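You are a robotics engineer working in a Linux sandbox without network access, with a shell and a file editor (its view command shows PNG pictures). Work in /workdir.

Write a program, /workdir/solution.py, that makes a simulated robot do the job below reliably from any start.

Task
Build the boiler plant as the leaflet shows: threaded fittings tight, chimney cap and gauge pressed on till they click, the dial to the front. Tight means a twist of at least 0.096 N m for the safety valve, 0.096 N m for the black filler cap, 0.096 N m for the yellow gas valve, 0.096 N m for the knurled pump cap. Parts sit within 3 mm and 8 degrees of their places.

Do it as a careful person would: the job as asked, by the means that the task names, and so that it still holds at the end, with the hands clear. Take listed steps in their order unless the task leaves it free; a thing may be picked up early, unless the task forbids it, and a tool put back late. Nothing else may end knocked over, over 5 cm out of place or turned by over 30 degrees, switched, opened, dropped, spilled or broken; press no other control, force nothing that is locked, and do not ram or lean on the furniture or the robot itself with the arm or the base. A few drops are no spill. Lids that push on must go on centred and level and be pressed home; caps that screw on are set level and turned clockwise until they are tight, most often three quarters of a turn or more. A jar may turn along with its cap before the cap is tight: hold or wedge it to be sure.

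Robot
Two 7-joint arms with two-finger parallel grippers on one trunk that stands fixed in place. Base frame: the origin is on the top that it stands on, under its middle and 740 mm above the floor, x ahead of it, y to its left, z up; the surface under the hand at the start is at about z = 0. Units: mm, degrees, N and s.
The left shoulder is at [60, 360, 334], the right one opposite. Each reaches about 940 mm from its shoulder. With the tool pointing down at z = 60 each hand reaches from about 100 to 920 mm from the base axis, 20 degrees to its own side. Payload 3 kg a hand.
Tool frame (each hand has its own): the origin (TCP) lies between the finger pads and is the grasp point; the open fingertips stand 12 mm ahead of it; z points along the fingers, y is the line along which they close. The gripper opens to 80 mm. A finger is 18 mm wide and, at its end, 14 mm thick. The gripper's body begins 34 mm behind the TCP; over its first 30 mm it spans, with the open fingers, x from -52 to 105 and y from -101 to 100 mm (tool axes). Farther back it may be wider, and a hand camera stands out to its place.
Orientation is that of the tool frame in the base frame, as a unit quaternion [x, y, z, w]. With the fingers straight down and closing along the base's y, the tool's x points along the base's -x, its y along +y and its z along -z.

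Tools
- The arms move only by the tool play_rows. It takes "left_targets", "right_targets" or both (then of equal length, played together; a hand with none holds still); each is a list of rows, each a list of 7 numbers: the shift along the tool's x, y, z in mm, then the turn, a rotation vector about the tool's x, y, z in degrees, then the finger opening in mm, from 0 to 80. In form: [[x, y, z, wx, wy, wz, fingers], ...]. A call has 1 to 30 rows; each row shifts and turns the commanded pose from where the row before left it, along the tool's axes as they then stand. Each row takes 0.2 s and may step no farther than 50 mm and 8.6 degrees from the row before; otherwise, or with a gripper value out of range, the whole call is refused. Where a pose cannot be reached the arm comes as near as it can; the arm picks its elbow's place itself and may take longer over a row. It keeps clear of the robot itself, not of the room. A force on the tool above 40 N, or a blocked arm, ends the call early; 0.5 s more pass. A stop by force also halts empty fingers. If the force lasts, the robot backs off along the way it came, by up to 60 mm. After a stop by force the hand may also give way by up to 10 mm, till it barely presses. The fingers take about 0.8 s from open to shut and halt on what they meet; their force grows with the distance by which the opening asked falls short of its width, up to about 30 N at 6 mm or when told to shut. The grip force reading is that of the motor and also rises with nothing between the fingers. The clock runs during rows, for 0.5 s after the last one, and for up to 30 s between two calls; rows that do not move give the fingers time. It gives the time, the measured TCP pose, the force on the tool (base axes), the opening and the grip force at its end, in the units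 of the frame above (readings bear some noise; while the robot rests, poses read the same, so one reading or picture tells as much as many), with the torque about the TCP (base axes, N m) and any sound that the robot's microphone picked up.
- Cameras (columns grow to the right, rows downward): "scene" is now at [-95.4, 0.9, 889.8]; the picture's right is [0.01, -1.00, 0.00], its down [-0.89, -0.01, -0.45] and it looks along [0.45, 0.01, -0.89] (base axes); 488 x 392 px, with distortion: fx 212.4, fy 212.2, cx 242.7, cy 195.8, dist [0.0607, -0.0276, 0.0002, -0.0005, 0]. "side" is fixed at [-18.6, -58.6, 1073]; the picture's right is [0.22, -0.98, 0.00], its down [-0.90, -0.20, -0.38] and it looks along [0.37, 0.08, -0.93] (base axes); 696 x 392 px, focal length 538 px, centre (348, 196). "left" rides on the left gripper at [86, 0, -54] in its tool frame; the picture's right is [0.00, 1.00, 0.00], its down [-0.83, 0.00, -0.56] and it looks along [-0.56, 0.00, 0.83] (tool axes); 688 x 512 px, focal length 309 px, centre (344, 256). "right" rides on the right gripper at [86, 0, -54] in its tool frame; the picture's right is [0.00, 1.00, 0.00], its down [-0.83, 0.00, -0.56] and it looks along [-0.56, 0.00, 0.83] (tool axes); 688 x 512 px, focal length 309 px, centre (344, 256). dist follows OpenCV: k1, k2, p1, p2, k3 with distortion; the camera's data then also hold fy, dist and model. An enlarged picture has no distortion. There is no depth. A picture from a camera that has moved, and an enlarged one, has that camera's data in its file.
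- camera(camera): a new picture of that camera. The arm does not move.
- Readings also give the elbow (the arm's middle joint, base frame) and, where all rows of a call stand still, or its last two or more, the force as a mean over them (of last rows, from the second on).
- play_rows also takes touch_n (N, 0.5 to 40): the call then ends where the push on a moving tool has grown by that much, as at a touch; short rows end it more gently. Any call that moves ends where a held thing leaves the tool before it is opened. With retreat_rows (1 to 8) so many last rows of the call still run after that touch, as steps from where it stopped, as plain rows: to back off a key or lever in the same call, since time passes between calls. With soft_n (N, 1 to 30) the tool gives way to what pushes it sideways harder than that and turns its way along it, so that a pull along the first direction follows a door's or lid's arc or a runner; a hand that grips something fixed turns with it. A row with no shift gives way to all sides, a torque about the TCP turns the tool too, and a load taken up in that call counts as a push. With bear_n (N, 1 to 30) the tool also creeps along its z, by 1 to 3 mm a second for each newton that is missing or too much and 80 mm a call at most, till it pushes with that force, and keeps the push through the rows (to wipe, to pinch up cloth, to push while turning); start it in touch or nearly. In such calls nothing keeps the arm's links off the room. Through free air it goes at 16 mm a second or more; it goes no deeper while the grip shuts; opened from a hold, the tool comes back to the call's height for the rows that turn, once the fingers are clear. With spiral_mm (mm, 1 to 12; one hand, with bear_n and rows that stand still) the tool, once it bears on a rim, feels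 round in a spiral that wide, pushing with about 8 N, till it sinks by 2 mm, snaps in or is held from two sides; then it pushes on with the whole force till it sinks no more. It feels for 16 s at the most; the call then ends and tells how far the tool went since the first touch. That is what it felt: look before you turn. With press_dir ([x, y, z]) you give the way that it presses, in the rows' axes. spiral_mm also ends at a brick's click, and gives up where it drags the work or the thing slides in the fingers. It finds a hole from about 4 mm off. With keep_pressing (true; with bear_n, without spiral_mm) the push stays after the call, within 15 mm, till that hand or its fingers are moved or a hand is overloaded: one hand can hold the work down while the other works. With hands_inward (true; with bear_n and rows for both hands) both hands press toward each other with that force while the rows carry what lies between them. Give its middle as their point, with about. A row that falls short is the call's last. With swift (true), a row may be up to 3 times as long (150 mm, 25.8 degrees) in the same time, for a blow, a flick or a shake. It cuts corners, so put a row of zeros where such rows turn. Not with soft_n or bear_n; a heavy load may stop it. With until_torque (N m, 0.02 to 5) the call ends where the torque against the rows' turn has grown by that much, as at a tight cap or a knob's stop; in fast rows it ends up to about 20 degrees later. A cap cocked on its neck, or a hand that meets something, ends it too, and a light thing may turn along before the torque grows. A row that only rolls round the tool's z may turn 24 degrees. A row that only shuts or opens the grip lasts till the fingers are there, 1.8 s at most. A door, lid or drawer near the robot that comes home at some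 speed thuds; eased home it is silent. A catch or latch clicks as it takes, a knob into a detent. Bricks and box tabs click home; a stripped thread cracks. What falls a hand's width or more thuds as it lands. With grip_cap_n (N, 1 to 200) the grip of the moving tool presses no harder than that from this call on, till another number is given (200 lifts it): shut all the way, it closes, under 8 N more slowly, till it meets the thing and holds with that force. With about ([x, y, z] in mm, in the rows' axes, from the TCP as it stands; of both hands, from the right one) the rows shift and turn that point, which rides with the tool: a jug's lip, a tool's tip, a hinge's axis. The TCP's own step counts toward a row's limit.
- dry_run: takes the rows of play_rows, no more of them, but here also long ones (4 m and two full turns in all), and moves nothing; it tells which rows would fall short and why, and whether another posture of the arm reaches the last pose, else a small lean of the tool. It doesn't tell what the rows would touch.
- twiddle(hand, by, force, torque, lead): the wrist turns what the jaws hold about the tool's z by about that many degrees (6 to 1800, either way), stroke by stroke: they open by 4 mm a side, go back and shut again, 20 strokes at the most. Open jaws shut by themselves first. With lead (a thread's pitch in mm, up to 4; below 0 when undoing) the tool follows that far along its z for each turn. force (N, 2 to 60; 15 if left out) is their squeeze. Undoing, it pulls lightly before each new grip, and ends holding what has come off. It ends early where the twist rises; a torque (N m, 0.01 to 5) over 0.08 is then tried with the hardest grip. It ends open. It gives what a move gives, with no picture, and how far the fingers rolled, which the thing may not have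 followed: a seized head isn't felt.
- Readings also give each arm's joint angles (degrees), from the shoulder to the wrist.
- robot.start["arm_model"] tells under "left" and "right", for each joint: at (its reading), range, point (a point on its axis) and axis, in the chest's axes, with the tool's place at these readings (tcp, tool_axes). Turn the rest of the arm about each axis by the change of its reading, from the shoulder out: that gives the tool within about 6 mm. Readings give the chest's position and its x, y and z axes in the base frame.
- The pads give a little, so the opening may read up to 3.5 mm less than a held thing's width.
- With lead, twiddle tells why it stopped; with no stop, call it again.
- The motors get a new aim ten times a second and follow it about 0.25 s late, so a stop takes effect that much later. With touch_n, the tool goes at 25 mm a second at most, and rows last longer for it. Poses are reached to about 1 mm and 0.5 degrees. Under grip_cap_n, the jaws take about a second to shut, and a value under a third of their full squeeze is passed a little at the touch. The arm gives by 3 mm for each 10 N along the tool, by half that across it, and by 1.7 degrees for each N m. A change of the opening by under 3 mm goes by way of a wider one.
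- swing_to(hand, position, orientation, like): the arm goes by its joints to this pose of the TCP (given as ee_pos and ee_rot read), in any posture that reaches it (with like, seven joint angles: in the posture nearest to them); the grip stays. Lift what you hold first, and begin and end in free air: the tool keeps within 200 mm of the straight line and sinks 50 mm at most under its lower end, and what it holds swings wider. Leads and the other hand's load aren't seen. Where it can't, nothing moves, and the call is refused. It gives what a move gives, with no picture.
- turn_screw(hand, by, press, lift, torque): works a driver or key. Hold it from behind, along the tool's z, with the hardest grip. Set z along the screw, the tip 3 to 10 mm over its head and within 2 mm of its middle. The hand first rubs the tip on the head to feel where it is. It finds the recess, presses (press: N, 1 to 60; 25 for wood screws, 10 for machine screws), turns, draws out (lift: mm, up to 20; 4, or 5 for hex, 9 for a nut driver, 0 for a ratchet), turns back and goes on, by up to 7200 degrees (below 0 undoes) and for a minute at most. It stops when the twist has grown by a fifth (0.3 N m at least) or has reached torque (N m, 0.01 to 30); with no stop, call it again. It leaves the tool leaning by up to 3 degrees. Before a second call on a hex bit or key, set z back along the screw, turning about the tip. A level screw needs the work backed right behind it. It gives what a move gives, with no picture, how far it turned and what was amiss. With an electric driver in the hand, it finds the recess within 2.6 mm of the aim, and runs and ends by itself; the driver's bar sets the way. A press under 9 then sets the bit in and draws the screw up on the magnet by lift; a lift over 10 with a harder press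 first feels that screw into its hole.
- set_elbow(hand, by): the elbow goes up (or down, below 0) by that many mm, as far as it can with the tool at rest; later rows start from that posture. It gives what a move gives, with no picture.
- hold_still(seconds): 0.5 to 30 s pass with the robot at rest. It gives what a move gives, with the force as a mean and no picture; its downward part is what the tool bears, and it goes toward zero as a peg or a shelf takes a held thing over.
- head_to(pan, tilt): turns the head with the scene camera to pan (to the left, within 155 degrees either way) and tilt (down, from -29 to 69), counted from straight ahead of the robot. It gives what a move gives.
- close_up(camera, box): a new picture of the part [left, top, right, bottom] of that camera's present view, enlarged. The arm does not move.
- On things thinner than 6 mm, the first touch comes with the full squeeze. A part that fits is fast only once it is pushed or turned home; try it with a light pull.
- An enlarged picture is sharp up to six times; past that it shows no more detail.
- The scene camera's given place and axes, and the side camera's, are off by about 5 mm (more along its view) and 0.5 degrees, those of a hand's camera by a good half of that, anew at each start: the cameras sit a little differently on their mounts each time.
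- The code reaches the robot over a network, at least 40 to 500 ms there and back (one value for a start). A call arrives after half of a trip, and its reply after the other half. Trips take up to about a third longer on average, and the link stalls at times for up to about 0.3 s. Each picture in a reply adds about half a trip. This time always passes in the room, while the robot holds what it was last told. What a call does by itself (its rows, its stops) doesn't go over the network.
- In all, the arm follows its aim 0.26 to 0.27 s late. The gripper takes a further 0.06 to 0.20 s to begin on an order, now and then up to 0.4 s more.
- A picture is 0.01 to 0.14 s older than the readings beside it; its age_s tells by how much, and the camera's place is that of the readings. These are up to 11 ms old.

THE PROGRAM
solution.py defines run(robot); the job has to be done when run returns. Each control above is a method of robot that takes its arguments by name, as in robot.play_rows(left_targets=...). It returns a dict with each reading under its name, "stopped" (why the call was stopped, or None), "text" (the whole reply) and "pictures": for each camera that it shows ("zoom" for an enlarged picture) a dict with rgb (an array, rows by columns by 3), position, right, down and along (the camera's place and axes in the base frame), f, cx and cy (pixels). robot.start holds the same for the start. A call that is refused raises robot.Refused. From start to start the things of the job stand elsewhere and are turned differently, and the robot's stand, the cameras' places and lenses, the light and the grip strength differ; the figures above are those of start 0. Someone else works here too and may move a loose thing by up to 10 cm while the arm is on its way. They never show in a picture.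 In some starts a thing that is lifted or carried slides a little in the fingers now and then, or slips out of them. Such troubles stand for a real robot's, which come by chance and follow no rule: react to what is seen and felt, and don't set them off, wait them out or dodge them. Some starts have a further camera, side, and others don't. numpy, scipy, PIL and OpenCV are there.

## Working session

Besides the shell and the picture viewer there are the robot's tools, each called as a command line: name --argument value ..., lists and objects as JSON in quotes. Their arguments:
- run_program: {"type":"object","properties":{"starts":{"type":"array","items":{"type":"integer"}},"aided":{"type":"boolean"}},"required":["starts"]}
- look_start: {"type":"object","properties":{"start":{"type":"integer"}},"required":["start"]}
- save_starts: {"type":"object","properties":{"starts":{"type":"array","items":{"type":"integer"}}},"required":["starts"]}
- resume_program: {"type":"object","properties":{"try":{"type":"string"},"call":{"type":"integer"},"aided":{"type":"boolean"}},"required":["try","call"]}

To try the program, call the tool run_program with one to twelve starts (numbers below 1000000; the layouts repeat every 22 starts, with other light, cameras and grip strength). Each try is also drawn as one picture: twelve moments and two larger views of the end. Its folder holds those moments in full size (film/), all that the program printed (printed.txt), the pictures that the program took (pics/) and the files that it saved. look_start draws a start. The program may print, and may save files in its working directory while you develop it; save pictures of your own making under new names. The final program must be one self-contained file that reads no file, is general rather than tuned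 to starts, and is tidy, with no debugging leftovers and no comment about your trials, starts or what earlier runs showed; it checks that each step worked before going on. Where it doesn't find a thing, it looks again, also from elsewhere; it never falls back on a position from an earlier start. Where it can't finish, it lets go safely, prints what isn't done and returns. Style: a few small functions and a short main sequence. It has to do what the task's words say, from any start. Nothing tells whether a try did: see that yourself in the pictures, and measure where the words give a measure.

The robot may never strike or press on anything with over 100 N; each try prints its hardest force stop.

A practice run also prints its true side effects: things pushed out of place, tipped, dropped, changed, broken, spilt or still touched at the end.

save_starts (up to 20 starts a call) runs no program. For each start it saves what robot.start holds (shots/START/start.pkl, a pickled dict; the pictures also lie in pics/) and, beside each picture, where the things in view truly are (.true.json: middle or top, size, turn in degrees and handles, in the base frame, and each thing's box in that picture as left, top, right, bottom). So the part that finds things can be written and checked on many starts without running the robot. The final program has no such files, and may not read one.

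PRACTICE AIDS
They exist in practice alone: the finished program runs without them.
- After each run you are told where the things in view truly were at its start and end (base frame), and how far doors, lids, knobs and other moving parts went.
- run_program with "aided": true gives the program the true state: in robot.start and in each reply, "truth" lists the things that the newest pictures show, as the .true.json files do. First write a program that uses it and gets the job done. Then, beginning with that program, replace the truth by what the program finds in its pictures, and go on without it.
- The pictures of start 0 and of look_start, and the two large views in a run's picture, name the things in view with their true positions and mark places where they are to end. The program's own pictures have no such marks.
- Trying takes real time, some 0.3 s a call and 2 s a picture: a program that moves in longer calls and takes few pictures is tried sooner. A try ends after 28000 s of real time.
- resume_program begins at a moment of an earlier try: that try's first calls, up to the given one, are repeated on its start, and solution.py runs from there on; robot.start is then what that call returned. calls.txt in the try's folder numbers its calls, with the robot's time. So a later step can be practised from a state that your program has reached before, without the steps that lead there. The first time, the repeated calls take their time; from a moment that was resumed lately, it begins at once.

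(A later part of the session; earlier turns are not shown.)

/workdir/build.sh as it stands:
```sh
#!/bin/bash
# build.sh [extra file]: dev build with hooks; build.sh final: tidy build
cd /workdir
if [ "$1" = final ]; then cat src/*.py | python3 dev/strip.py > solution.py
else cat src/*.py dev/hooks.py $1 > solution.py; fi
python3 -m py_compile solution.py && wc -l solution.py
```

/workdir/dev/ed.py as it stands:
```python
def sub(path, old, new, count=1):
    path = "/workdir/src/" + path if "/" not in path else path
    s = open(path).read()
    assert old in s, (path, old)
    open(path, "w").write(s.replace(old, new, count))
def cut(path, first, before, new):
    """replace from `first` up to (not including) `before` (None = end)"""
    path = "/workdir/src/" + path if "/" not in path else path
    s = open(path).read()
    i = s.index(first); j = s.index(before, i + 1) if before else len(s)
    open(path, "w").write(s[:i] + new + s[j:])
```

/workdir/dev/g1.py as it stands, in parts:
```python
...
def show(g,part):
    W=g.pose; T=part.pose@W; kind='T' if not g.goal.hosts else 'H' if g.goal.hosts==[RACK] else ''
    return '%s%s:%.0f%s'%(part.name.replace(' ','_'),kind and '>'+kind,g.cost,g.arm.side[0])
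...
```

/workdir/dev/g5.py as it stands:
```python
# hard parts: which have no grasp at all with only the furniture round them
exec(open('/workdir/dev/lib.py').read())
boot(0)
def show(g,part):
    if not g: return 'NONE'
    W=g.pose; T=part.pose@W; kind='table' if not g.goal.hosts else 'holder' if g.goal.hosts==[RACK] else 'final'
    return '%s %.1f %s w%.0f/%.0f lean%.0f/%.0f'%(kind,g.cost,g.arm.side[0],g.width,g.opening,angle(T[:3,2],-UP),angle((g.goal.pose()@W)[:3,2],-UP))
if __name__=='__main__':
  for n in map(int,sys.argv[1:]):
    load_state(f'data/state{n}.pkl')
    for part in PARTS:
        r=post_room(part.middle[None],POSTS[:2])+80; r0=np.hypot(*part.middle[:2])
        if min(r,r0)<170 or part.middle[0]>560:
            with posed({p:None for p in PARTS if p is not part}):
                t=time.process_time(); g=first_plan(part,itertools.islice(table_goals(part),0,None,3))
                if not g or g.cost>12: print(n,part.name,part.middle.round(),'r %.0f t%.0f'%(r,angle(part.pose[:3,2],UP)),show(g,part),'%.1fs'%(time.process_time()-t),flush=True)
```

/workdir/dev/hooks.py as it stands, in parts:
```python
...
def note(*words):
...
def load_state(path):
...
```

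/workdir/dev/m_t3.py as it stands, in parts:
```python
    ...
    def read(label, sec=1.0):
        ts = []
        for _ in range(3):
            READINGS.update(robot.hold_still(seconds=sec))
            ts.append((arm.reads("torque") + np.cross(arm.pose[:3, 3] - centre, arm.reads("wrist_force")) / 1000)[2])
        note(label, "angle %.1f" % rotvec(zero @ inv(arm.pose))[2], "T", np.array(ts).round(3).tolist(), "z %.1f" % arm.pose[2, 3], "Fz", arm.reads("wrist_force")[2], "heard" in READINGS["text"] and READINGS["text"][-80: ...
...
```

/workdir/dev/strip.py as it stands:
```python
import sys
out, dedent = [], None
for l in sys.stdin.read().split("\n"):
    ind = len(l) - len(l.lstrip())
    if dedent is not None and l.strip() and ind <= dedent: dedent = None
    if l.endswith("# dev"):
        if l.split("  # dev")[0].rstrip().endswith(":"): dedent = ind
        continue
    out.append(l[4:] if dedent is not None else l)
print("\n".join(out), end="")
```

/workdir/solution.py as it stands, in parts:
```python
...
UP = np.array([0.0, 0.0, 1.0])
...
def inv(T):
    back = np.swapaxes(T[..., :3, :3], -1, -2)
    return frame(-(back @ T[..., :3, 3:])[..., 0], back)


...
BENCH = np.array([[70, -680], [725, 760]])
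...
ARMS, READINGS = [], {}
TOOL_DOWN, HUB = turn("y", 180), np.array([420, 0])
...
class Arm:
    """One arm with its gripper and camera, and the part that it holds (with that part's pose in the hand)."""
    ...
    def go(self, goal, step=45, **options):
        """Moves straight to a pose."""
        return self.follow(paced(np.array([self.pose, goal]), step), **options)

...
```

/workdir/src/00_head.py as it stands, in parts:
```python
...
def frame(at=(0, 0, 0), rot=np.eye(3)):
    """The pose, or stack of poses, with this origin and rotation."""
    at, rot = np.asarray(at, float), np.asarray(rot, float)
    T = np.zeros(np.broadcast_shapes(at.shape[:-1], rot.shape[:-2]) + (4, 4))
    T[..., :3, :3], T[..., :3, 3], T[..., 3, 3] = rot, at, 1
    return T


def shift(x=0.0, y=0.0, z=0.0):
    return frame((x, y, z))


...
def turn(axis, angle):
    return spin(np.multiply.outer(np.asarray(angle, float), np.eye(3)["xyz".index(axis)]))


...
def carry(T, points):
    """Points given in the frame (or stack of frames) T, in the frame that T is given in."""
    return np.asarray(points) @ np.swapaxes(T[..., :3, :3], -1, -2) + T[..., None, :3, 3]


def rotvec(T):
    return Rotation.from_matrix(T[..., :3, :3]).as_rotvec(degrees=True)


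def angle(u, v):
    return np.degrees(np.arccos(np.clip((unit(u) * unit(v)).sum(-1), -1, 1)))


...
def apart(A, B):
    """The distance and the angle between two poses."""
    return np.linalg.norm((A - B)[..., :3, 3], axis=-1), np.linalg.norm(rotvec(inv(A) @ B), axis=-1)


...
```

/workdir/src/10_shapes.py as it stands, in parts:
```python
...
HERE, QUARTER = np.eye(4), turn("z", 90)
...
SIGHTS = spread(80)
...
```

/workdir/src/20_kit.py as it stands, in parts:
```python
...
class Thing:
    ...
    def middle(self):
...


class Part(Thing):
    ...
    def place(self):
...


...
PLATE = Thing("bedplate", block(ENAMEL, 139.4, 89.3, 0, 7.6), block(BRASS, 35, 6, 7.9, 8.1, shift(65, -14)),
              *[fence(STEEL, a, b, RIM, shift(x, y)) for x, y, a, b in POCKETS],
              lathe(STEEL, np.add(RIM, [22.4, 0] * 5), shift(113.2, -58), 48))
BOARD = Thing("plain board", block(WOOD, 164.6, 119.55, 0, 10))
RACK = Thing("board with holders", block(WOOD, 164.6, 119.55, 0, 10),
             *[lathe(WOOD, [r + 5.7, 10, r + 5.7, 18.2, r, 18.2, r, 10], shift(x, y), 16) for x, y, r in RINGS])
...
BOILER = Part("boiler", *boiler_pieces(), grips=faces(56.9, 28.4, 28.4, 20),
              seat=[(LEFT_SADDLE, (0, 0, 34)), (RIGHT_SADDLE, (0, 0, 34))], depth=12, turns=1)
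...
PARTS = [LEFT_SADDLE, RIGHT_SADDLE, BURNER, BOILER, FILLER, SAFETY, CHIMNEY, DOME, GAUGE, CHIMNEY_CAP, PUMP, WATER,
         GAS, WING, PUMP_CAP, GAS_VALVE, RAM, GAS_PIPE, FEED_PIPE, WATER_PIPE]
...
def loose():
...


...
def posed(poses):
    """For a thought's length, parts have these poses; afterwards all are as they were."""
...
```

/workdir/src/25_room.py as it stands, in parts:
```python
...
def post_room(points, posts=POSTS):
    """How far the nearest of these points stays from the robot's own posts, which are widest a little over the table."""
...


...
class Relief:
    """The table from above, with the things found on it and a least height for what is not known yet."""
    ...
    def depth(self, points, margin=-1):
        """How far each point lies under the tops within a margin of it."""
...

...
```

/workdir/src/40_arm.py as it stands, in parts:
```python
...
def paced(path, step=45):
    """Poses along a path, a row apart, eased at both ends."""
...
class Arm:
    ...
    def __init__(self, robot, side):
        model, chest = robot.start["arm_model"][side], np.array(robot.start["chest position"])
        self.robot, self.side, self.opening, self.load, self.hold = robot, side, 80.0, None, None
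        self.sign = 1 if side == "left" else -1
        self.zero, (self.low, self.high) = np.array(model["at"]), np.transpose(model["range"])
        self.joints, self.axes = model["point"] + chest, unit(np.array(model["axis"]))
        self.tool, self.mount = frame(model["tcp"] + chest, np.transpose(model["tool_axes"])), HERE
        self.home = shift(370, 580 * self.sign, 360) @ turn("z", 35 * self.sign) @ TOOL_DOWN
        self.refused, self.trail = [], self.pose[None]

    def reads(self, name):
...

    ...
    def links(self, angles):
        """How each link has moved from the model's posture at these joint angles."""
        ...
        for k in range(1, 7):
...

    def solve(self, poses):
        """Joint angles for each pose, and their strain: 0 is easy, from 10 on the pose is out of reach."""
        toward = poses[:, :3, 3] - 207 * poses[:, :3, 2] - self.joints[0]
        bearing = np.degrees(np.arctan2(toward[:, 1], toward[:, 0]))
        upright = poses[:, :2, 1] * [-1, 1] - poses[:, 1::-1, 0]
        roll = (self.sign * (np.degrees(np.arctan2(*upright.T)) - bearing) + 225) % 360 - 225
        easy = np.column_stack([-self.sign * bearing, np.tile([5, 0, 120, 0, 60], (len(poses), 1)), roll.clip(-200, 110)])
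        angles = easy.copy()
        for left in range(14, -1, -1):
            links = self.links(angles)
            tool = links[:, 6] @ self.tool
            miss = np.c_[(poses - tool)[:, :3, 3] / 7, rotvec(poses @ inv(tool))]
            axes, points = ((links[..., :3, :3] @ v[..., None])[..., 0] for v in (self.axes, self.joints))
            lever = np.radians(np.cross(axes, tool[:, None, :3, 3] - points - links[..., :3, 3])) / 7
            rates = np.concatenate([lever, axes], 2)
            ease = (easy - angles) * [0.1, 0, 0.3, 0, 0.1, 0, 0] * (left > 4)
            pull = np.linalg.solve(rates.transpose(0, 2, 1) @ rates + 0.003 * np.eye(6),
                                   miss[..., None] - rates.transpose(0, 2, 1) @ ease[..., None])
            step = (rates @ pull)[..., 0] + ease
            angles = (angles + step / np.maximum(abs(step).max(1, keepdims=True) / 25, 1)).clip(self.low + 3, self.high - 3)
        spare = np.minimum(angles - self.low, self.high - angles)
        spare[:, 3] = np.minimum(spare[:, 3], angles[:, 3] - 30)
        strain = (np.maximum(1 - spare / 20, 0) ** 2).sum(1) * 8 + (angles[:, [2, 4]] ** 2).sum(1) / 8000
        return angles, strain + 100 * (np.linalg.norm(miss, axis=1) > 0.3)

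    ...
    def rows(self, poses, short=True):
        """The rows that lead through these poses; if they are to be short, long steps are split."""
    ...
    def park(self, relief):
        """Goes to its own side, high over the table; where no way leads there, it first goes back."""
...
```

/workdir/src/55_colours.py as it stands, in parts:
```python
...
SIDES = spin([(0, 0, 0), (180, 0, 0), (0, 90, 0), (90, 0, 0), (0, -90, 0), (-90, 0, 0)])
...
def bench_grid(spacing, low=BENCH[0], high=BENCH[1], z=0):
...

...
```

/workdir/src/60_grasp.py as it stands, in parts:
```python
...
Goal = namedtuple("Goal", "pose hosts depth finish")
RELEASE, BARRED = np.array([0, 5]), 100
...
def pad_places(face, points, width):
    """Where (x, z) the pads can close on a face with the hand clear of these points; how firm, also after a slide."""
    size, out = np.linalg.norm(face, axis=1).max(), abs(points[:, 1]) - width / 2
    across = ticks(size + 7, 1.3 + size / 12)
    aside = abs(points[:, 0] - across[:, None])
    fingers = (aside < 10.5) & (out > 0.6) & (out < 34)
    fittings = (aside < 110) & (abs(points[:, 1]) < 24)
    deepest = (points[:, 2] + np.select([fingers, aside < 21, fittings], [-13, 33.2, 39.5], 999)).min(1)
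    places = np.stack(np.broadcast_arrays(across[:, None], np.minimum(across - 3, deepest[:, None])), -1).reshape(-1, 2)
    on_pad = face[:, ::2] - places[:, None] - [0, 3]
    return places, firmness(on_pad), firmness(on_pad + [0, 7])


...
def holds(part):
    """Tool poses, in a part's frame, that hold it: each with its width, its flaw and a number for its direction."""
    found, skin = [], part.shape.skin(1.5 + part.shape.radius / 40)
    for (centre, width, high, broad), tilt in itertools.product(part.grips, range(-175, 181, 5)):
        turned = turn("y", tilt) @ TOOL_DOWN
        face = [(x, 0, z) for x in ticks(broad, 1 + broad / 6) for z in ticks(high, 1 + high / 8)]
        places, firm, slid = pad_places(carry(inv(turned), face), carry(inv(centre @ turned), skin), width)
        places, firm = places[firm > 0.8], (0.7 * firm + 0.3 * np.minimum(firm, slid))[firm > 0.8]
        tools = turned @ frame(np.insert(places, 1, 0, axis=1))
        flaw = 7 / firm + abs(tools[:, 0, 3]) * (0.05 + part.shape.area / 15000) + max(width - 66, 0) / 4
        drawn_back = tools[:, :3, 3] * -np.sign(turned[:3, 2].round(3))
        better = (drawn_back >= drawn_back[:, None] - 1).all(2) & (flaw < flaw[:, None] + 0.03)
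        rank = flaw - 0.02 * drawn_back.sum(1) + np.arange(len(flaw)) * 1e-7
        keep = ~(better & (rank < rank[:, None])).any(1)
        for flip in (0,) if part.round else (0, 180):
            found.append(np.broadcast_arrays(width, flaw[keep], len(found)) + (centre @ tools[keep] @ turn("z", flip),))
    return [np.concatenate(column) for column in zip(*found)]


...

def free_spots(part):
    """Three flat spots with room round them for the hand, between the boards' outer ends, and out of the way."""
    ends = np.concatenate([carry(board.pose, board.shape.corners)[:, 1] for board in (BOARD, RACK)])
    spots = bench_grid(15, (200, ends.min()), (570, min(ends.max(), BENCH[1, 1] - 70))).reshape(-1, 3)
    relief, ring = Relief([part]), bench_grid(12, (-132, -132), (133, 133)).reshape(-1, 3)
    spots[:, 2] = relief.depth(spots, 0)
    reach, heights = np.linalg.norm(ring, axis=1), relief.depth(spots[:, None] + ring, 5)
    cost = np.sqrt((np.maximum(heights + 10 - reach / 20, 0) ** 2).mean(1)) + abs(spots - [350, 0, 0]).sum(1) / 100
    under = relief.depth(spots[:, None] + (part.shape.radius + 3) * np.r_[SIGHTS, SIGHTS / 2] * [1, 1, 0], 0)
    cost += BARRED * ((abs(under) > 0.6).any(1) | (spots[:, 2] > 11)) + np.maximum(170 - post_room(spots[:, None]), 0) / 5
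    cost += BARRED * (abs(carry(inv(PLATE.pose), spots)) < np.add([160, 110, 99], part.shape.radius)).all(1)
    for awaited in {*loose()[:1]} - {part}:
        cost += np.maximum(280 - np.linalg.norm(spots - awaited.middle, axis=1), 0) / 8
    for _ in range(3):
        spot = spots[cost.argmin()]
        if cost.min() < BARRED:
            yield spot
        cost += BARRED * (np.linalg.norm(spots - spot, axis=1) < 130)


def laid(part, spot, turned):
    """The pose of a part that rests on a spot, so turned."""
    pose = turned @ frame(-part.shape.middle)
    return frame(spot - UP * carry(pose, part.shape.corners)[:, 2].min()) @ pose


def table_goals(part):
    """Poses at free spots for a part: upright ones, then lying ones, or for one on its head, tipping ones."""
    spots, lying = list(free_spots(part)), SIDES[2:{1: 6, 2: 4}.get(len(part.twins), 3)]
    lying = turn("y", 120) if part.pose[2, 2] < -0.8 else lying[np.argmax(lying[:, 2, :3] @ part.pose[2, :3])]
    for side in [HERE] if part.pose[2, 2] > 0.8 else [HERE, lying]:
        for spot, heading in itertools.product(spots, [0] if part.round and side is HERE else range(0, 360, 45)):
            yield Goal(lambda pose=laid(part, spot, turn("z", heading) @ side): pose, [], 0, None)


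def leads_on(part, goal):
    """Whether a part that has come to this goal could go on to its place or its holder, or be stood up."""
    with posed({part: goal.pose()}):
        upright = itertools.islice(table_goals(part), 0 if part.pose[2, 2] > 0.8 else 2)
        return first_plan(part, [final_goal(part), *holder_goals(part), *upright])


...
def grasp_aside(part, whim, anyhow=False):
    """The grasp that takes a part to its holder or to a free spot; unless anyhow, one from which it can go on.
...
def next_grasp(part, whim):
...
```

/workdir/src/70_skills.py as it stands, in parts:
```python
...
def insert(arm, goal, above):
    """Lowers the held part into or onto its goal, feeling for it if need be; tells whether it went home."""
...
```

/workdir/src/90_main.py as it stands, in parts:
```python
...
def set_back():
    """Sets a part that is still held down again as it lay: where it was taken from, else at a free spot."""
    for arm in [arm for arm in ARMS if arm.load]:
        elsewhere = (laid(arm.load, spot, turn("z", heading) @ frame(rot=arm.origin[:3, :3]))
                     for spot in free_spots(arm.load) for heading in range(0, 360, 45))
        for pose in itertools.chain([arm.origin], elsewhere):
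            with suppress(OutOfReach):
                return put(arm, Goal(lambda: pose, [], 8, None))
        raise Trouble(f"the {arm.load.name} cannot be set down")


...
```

```bash
cd /workdir; export OMP_NUM_THREADS=1 OPENBLAS_NUM_THREADS=1; ls runs | tr '\n' ' '; for r in runs/02*_start2; do echo $r; grep -E "PLAN boiler|NOGRASP|CHECKPOINT.*boiler" $r/log.txt | cut -c1-150; grep -A12 "PLAN boiler" $r/log.txt | grep travel | cut -c1-150; done; cat > dev/g9.py <<'E'
exec(open("/workdir/dev/g6.py").read().rsplit("if __name__",1)[0])
load_state('tmp/s2.pkl'); part=BOILER
widths, flaws, kinds, tools = holds(part); relief=Relief([part])
U=part.place@tools[[20,12,29,28]]
a=ARMS[0]; print(a.low,a.high)
ang,s=a.solve(U); print(ang.round(),s,apart(a.links(ang)[:,6]@a.tool,U))
print(list(free_spots(part)))
with posed({p:None for p in loose() if p is not part}):
    print(list(free_spots(part)), show(next_grasp(part,0),part))
E
time python3 dev/g9.py
```

```text
002_start1 003_start0 004_start0 005_start0 006_start18 007_start0 007_start22 007_start44 008_start0 009_start0 009_start22 010_start0 011_start0 012_start0 013_start0 013_start2 014_start1 014_start10 014_start15 014_start18 014_start19 014_start3 014_start4 014_start5 014_start6 014_start7 014_start8 014_start9 015_start10 015_start19 015_start3 015_start9 016_start3 017_start0 017_start10 017_start3 018_start0 018_start10 018_start3 018_start9 019_start10 020_start10 021_start3 022_start10 023_start1 023_start2 023_start4 023_start5 023_start6 023_start7 023_start9 024_start0 024_start1 024_start11 024_start12 024_start13 024_start14 024_start16 024_start17 025_start12 026_start0 026_start1 026_start10 026_start11 026_start12 026_start13 026_start15 026_start17 026_start2 026_start3 026_start4 026_start7 runs/023_start2
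[1113 cpu  92 t 636.0] PLAN boiler 7.37 left 56.90 72.90 [-1.72  0.   38.15] lean 10 []
[1120 cpu  92 t 640.4] travel left 2.33 0.13 [ -13.    7.   -1.  150.   25.   24. -111.]
[1158 cpu  92 t 656.8] travel left 4.23 0.43 [ 47.  16.  16. 133. -27.  30.  85.]
runs/026_start2
[ 768 cpu  28 t 436.2] PLAN boiler 23.78 left 56.90 72.90 [14.15  0.   38.79] lean 15 ['left saddle', 'right saddle']
[ 864 cpu  29 t 486.4] CHECKPOINT 243 boiler False rss 262
[ 878 cpu  30 t 497.6] CHECKPOINT 249 boiler True rss 262
[ 774 cpu  28 t 441.1] travel left 0.68 0.47 [  2.   9.  -8. 147. -28.  30. -55.]
[ 803 cpu  29 t 457.1] travel left 4.72 0.70 [ 29. -11.  18. 170.  34.  31.  38.]
[-164.  -99. -164.    6. -164.  -33. -209.] [164.  99. 164. 174. 164. 179. 119.]
[[  43.   -5.    3.  171.  -31.    9.  -82.]
 [  43.   -5.    3.  171.  -31.    9.   98.]
 [  51.   -6.   -0.  171.    0.    9. -107.]
 [  51.   -6.   -0.  171.    0.    9.   73.]] [105.9  105.9  105.78 105.78] (array([54.17, 54.17, 61.4 , 61.4 ]), array([5.03, 5.03, 5.67, 5.67]))
[]
[] NONE
real	0m1.681s
user	0m1.464s
sys	0m0.216s
```

```bash
cd /workdir; cat > dev/m_in.py <<'E'


def run(robot):
    READINGS.update(robot.start)
    ARMS[:] = [Arm(robot, "left"), Arm(robot, "right")]
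    load_state("/workdir/data/state2.pkl")
    arm = ARMS[0]
    ARMS[1].park(Relief())
    for r, bearing, z, yaw in itertools.product((330, 300, 270, 240, 210), (-51, 0), (81, 30), (21, 201)):
        goal = shift(60 + r * np.cos(np.radians(bearing)), 360 + r * np.sin(np.radians(bearing)), z) @ turn("z", yaw) @ TOOL_DOWN
        path = [*paced(np.array([arm.pose, shift(z=80) @ goal]))[1::2], shift(z=80) @ goal, goal]
        text = robot.dry_run(left_targets=arm.rows(path, short=False))["text"]
        note(r, bearing, z, yaw, arm.solve(goal[None])[1].round(), text[text.index("("):][:230] if "short" in text else "ok")
    for r in (330, 300, 280, 250, 220):
        goal = shift(60 + r * np.cos(np.radians(-51)), 360 + r * np.sin(np.radians(-51)), 110) @ turn("z", 21) @ TOOL_DOWN
        arm.go(shift(z=40) @ goal)
        arm.go(goal)
        note("went", r, *apart(arm.pose, goal), arm.reads("joint angles"), READINGS["time"])
E
./build.sh dev/m_in.py
```

```text
2071 solution.py
```

run_program --starts '[2]'

```text
start 2: the program ran to its end; ended at 33 s after 52 calls; force stops 0; side effects: none; picture: runs/027_start2/film.png
truly, at the start (base frame, mm): boiler bedplate middle [255.0, 99.0, 7.0], turned 22.0 degrees; ceramic burner middle [318.0, 445.0, 34.0], turned -73.0 degrees; boiler saddle middle [174.0, 346.0, 23.0], turned 11.0 degrees; boiler saddle middle [161.0, 434.0, 23.0], turned 27.0 degrees; copper boiler middle [469.0, 450.0, 47.0], turned -73.0 degrees; steam dome middle [417.0, -214.0, 25.0], turned -44.0 degrees; black chimney middle [273.0, 301.0, 40.0], turned -73.0 degrees; red gas tank middle [378.0, 322.0, 41.0], turned 23.0 degrees; blue water tank middle [490.0, 196.0, 24.0], turned -83.0 degrees; hand pump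 middle [392.0, 473.0, 34.0], turned -73.0 degrees; wing valve middle [465.0, 2.0, 10.0], turned -50.0 degrees; pump ram middle [158.0, -90.0, 24.0], turned -29.0 degrees; yellow gas pipe middle [260.0, 45.0, 29.0], turned -179.0 degrees; white feed pipe middle [291.0, -23.0, 21.0], turned 88.0 degrees; blue water pipe middle [593.0, -190.0, 21.0], turned -164.0 degrees; safety valve middle [517.0, -127.0, 32.0], turned -80.0 degrees
truly, at the end (base frame, mm): boiler bedplate middle [255.0, 99.0, 7.0], turned 22.0 degrees; ceramic burner middle [318.0, 445.0, 34.0], turned -73.0 degrees; boiler saddle middle [174.0, 346.0, 23.0], turned 11.0 degrees; boiler saddle middle [161.0, 434.0, 23.0], turned 27.0 degrees; copper boiler middle [469.0, 450.0, 47.0], turned -73.0 degrees; steam dome middle [417.0, -214.0, 25.0], turned -44.0 degrees; black chimney middle [273.0, 301.0, 40.0], turned -73.0 degrees; red gas tank middle [378.0, 322.0, 41.0], turned 23.0 degrees; blue water tank middle [490.0, 196.0, 24.0], turned -83.0 degrees; hand pump middle [392.0, 473.0, 34.0], turned -73.0 degrees; wing valve middle [465.0, 2.0, 10.0], turned -50.0 degrees; pump ram middle [158.0, -90.0, 24.0], turned -29.0 degrees; yellow gas pipe middle [260.0, 45.0, 29.0], turned -179.0 degrees; white feed pipe middle [291.0, -23.0, 21.0], turned 88.0 degrees; blue water pipe middle [593.0, -190.0, 21.0], turned -164.0 degrees; safety valve middle [517.0, -127.0, 32.0], turned -80.0 degrees
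```

```bash
cd /workdir; grep -v " play " runs/027_start2/log.txt | cut -c22-300
```

```text
] travel right 1.52 0.31 [-19. -32. -14. 145.  -8.  67.   7.]
] 330 -51 81 21 [4.] ok
] 330 -51 81 201 [4.] ok
] 330 -51 30 21 [3.] ok
] 330 -51 30 201 [3.] ok
] 330 0 81 21 [4.] ok
] 330 0 81 201 [4.] ok
] 330 0 30 21 [3.] ok
] 330 0 30 201 [3.] ok
] 300 -51 81 21 [106.] ok
] 300 -51 81 201 [106.] ok
] 300 -51 30 21 [5.] ok
] 300 -51 30 201 [5.] ok
] 300 0 81 21 [106.] ok
] 300 0 81 201 [106.] ok
] 300 0 30 21 [5.] ok
] 300 0 30 201 [5.] ok
] 270 -51 81 21 [106.] ok
] 270 -51 81 201 [106.] ok
] 270 -51 30 21 [106.] ok
] 270 -51 30 201 [106.] ok
] 270 0 81 21 [106.] ok
] 270 0 81 201 [106.] ok
] 270 0 30 21 [106.] ok
] 270 0 30 201 [106.] (row 13: joint 3, 7 at its end (1 is at the shoulder); short by 11.0 mm and 0.0 degrees; another posture of the arm reaches the last pose)
] 240 -51 81 21 [106.] (row 4: joint 2, 4 at its end (1 is at the shoulder); short by 15.0 mm and 1.0 degrees; another posture of the arm reaches the last pose)
] 240 -51 81 201 [106.] (row 10: joint 2, 4 at its end (1 is at the shoulder); short by 14.0 mm and 7.0 degrees; another posture of the arm reaches the last pose)
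] 240 -51 30 21 [106.] (row 5: joint 4 at its end (1 is at the shoulder); short by 41.0 mm and 3.0 degrees; another posture of the arm reaches the last pose)
] 240 -51 30 201 [106.] (row 10: joint 2, 4 at its end (1 is at the shoulder); short by 34.0 mm and 16.0 degrees; another posture of the arm reaches the last pose)
] 240 0 81 21 [106.] (row 4: the arm would meet the robot's body; short by 32.0 mm and 3.0 degrees; another posture of the arm reaches the last pose)
] 240 0 81 201 [106.] (row 10: the arm would meet the robot's body; short by 24.0 mm and 16.0 degrees; another posture of the arm reaches the last pose)
] 240 0 30 21 [106.] (row 4: the arm would meet the robot's body; short by 30.0 mm and 2.0 degrees; another posture of the arm reaches the last pose)
] 240 0 30 201 [106.] (row 10: the arm would meet the robot's body; short by 28.0 mm and 16.0 degrees; another posture of the arm reaches the last pose)
] 210 -51 81 21 [110.] (row 4: joint 2, 4 at its end (1 is at the shoulder); short by 55.0 mm and 4.0 degrees; another posture of the arm reaches the last pose)
] 210 -51 81 201 [110.] (row 9: joint 2, 4 at its end (1 is at the shoulder); short by 23.0 mm and 11.0 degrees; another posture of the arm reaches the last pose)
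] 210 -51 30 21 [106.] (row 4: joint 2, 4 at its end (1 is at the shoulder); short by 44.0 mm and 3.0 degrees; another posture of the arm reaches the last pose)
] 210 -51 30 201 [106.] (row 8: joint 2, 4 at its end (1 is at the shoulder); short by 4.0 mm and 2.0 degrees; another posture of the arm reaches the last pose)
] 210 0 81 21 [110.] (row 4: the arm would meet the robot's body; short by 52.0 mm and 4.0 degrees; another posture of the arm reaches the last pose)
] 210 0 81 201 [110.] (row 9: the arm would meet the robot's body; short by 25.0 mm and 14.0 degrees; another posture of the arm reaches the last pose)
] 210 0 30 21 [106.] (row 4: the arm would meet the robot's body; short by 67.0 mm and 5.0 degrees; another posture of the arm reaches the last pose)
] 210 0 30 201 [106.] (row 8: the arm would meet the robot's body; short by 13.0 mm and 6.0 degrees; another posture of the arm reaches the last pose)
] went 330 2.12 0.29 [ 13.2  -7.8  42.4 168.   17.5  18.3  59.7] 21.10
] went 300 1.34 0.18 [ 19.4 -13.5  40.1 172.9  26.7  19.4  54.3] 24.40
] went 280 1.18 0.26 [  0.5 -25.4  68.6 173.2  56.6  28.8  34.8] 27.40
] went 250 26.28 0.26 [ -5.2 -96.   89.3 173.8  89.8  96.3  22. ] 30.60
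] went 220 44.52 0.74 [ -5.2 -97.9  90.  173.7  90.2  98.2  22.1] 32.90
```

```bash
cd /workdir; export OMP_NUM_THREADS=1 OPENBLAS_NUM_THREADS=1; python3 - <<'E'
import sys; sys.path.insert(0,'dev')
from ed import *
sub('40_arm.py','''        self.joints, self.axes = model["point"]''','''        self.high[3] += 3  # by swinging its elbow the arm reaches as far in as if it could fold a little more
        self.joints, self.axes = model["point"]''')
sub('40_arm.py','''            angles = (angles + step / np.maximum(abs(step).max(1, keepdims=True) / 25, 1)).clip(self.low + 3, self.high - 3)''',
'''            angles += step / np.maximum(abs(step).max(1, keepdims=True) / 25, 1)
            angles = angles.clip(self.low + 3, self.high - [3, 3, 3, 0, 3, 3, 3])''')
sub('60_grasp.py','''    aside = abs(points[:, 0] - across[:, None])
    fingers = (aside < 10.5) & (out > 0.6) & (out < 34)
    fittings = (aside < 110) & (abs(points[:, 1]) < 24)
    deepest = (points[:, 2] + np.select([fingers, aside < 21, fittings], [-13, 33.2, 39.5], 999)).min(1)
''','''    x, central = points[:, 0] - across[:, None], abs(points[:, 1]) < 24
    fingers, palm = (abs(x) < 10.5) & (out > 0.6) & (out < 34), abs(x) < 21
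    box, camera = central & (abs(x + 36) < 19), central & (abs(x - 92) < 20)
    deepest = (points[:, 2] + np.select([fingers, palm, box, camera], [-13, 33.2, 39.5, 43], 999)).min(1)
''')
sub('60_grasp.py','''    for (centre, width, high, broad), tilt in itertools.product(part.grips, range(-175, 181, 5)):
        turned = turn("y", tilt) @ TOOL_DOWN
''','''    flips = turn("z", [0] if part.round else [0, 180])
    for (centre, width, high, broad), tilt, flip in itertools.product(part.grips, range(-175, 181, 5), flips):
        turned = turn("y", tilt) @ TOOL_DOWN @ flip
''')
sub('60_grasp.py','''        for flip in (0,) if part.round else (0, 180):
            found.append(np.broadcast_arrays(width, flaw[keep], len(found)) + (centre @ tools[keep] @ turn("z", flip),))
''','''        found.append(np.broadcast_arrays(width, flaw[keep], len(found)) + (centre @ tools[keep],))
''')
cut('60_grasp.py','def free_spots','def leads_on','''def free_spots(part):
    """Three flat spots with room round them for the hand, between the boards' outer ends, and out of the way."""
    ends = np.concatenate([carry(board.pose, board.shape.corners)[:, 1] for board in (BOARD, RACK)])
    spots = bench_grid(15, (200, ends.min()), (570, min(ends.max(), BENCH[1, 1] - 70))).reshape(-1, 3)
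    relief, ring = Relief([part]), bench_grid(12, (-132, -132), (133, 133)).reshape(-1, 3)
    spots[:, 2] = relief.depth(spots, 0)
    reach, heights = np.linalg.norm(ring, axis=1), relief.depth(spots[:, None] + ring, 5)
    cost = np.sqrt((np.maximum(heights + 10 - reach / 20, 0) ** 2).mean(1)) + abs(spots - [350, 0, 0]).sum(1) / 100
    under = relief.depth(spots[:, None] + min(part.shape.radius + 3, 75) * np.r_[SIGHTS, SIGHTS / 2] * [1, 1, 0], 0)
    cost += BARRED * ((abs(under) > 0.6).any(1) | (spots[:, 2] > 11)) + np.maximum(170 - post_room(spots[:, None]), 0) / 5
    cost += BARRED * (abs(carry(inv(PLATE.pose), spots)) < np.add([160, 110, 99], part.shape.radius)).all(1)
    for awaited in {*loose()[:1]} - {part}:
        cost += np.maximum(280 - np.linalg.norm(spots - awaited.middle, axis=1), 0) / 8
    for _ in range(3):
        spot = spots[cost.argmin()]
        if cost.min() < BARRED:
            yield spot
        cost += BARRED * (np.linalg.norm(spots - spot, axis=1) < 130)


def laid_down(part, sides):
    """Poses in which a part, turned as one of these sides and then headed any way, rests flat at a free spot."""
    relief = Relief([part])
    for side, spot, heading in itertools.product(sides, free_spots(part), range(0, 360, 45)):
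        pose = turn("z", heading) @ side @ frame(-part.shape.middle)
        corners = carry(pose, part.shape.corners)
        flat = abs(relief.depth(spot + corners * [1, 1, 0], 2)).max() < 0.6
        if flat and not (heading and part.round and side[2, 2] > 0.99):
            yield frame(spot - UP * corners[:, 2].min()) @ pose


def table_goals(part):
    """Goals at free spots for a part: upright ones, then lying ones, or for one on its head, tipping ones."""
    lying = SIDES[2:{1: 6, 2: 4}.get(len(part.twins), 3)]
    lying = turn("y", 120) if part.pose[2, 2] < -0.8 else lying[np.argmax(lying[:, 2, :3] @ part.pose[2, :3])]
    for pose in laid_down(part, [HERE] if part.pose[2, 2] > 0.8 else [HERE, lying]):
        yield Goal(lambda pose=pose: pose, [], 0, None)


''')
cut('90_main.py','        elsewhere = (laid(','            with suppress(OutOfReach)','''        for pose in [arm.origin, *laid_down(arm.load, [frame(rot=arm.origin[:3, :3])])]:
''')
E
cat > dev/g9.py <<'E'
exec(open("/workdir/dev/g6.py").read().rsplit("if __name__",1)[0])
for p in PARTS:
    t=time.process_time(); h=holds(p); print(p.name,len(h[0]),'%.1f'%(time.process_time()-t),end='; ')
load_state('tmp/s2.pkl'); part=BOILER
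g=next_grasp(part,0); print(show(g,part), angle((part.pose@g.pose)[:3,2],-UP))
print(list(free_spots(part)), len(list(table_goals(part))))
with posed({p:None for p in loose() if p is not part}):
    print(list(free_spots(part)),len(list(table_goals(part))), show(grasp_aside(part,0),part))
for n in range(20):
    load_state(f'data/state{n}.pkl'); print(n, PLATE.pose[:2,3].round(), rotvec(PLATE.pose)[2].round(), BOILER.middle[:2].round(),end=' | ')
E
time python3 dev/g9.py
```

```text
left saddle 12224 2.4; right saddle 12224 2.2; burner 4270 1.1; boiler 286 0.3; filler cap 2548 0.1; safety valve 1624 0.1; chimney 2320 0.1; dome 2610 0.1; gauge 20914 1.6; chimney cap 2611 0.1; pump 5791 1.2; water tank 2504 0.1; gas tank 13798 2.5; wing valve 2734 0.2; pump cap 2604 0.1; gas valve 2374 0.1; pump ram 2489 0.1; yellow pipe 28194 2.8; white pipe 29028 2.7; blue pipe 20984 2.7; final 14.9 l w57/73 lean5/5 4.843409947966266
[array([305.  , 443.78,   9.75], dtype=float32)] 0
[array([350.  , 383.78,   9.75], dtype=float32)] 4 table 13.9 l w57/73 lean0/0
0 [380.  -1.] -90.0 [480. 321.] | 1 [380. -50.] -90.0 [480. 273.] | 2 [254. 100.] 22.0 [469. 451.] | 3 [379. -49.] -90.0 [481. 316.] | 4 [380.  -0.] -90.0 [481. 322.] | 5 [320.  83.] -15.0 [478. 422.] | 6 [380.  49.] -90.0 [474. 379.] | 7 [380.  51.] -90.0 [461. 352.] | 8 [380. -50.] -90.0 [480. 273.] | 9 [380. 150.] -90.0 [479. 473.] | 10 [380.  50.] -90.0 [479. 373.] | 11 [380.   0.] -90.0 [479. 323.] | 12 [330.   0.] -90.0 [430. 322.] | 13 [380. 100.] -90.0 [480. 422.] | 14 [380.  50.] -90.0 [479. 372.] | 15 [380. -50.] -90.0 [479. 273.] | 16 [380.  51.] -90.0 [479. 374.] | 17 [380.  51.] -90.0 [483. 382.] | 18 [330. 159.] 170.0 [478. 473.] | 19 [339. -80.] -0.0 [465. 275.] | 
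real	0m22.374s
user	0m22.016s
sys	0m0.300s
```

```bash
cd /workdir; export OMP_NUM_THREADS=1 OPENBLAS_NUM_THREADS=1; (python3 dev/g1.py 2 18 9 > tmp/ra.txt 2>&1 &) ; python3 dev/g1.py 19 5 13; sleep 8; cat tmp/ra.txt
```

```text
19 moves 22 cpu 67 white_pipe>H:6r (fil 105/7) (saf 111/4) chimney_cap:15l pump>T:12r gas_tank:12l wing_valve:14l pump_cap:11l (pum 18/16) (gas 111/7)
5 moves 25 cpu 44 left_saddle>T:13r safety_valve>H:7r yellow_pipe>H:3l left_saddle:16r (fil 102/7) (saf 111/4) chimney_cap>T:17l chimney_cap>T:11l chimney_cap:15l pump:11l gas_tank:19l wing_valve:11r pump_cap:11l (pum 21/17) (gas 108/5)
13 moves 23 cpu 43 gas_valve>H:6l blue_pipe>H:3r left_saddle:10l (fil 105/7) (saf 111/4) chimney_cap:11l wing_valve:13l pump_cap:11l (pum 18/17) (gas 72/6) white_pipe>T:21r
2 moves 23 cpu 64 gas_valve>H:6l yellow_pipe>H:3r white_pipe>H:4l left_saddle:13r right_saddle:14l boiler:15l filler_cap:11l (fil 102/7) (saf 111/4) chimney_cap:14l wing_valve:11r pump_cap:11l (pum 21/17) (gas 111/6)
18 moves 24 cpu 51 right_saddle>T:24l safety_valve>H:5l white_pipe>T:9r left_saddle:12l (fil 102/7) (saf 111/4) chimney_cap:10l pump:10l wing_valve:11r pump_cap:11r (pum 18/17) (gas 111/5) white_pipe>T:21l
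9 moves 21 cpu 39 safety_valve>H:4l right_saddle:15r burner:11l filler_cap:13l (fil 102/7) (saf 111/4) dome:13r chimney_cap:10l wing_valve:11r pump_cap:11l (pum 21/17) (gas 69/6)
```

```bash
cd /workdir; rm -f omit skip margin; echo "7 105" > limits; ./build.sh; cp -r src bak/src_0220; ps aux | grep -c "dev/g1" ; df -h /workdir | tail -1; du -sh runs; free -m
```

```text
2057 solution.py
1
/dev/vda        252G  5.4G   76G   7% /
3.6G	runs
               total        used        free      shared  buff/cache   available
Mem:            3984         309        3742          13         114        3675
Swap:              0           0           0
```

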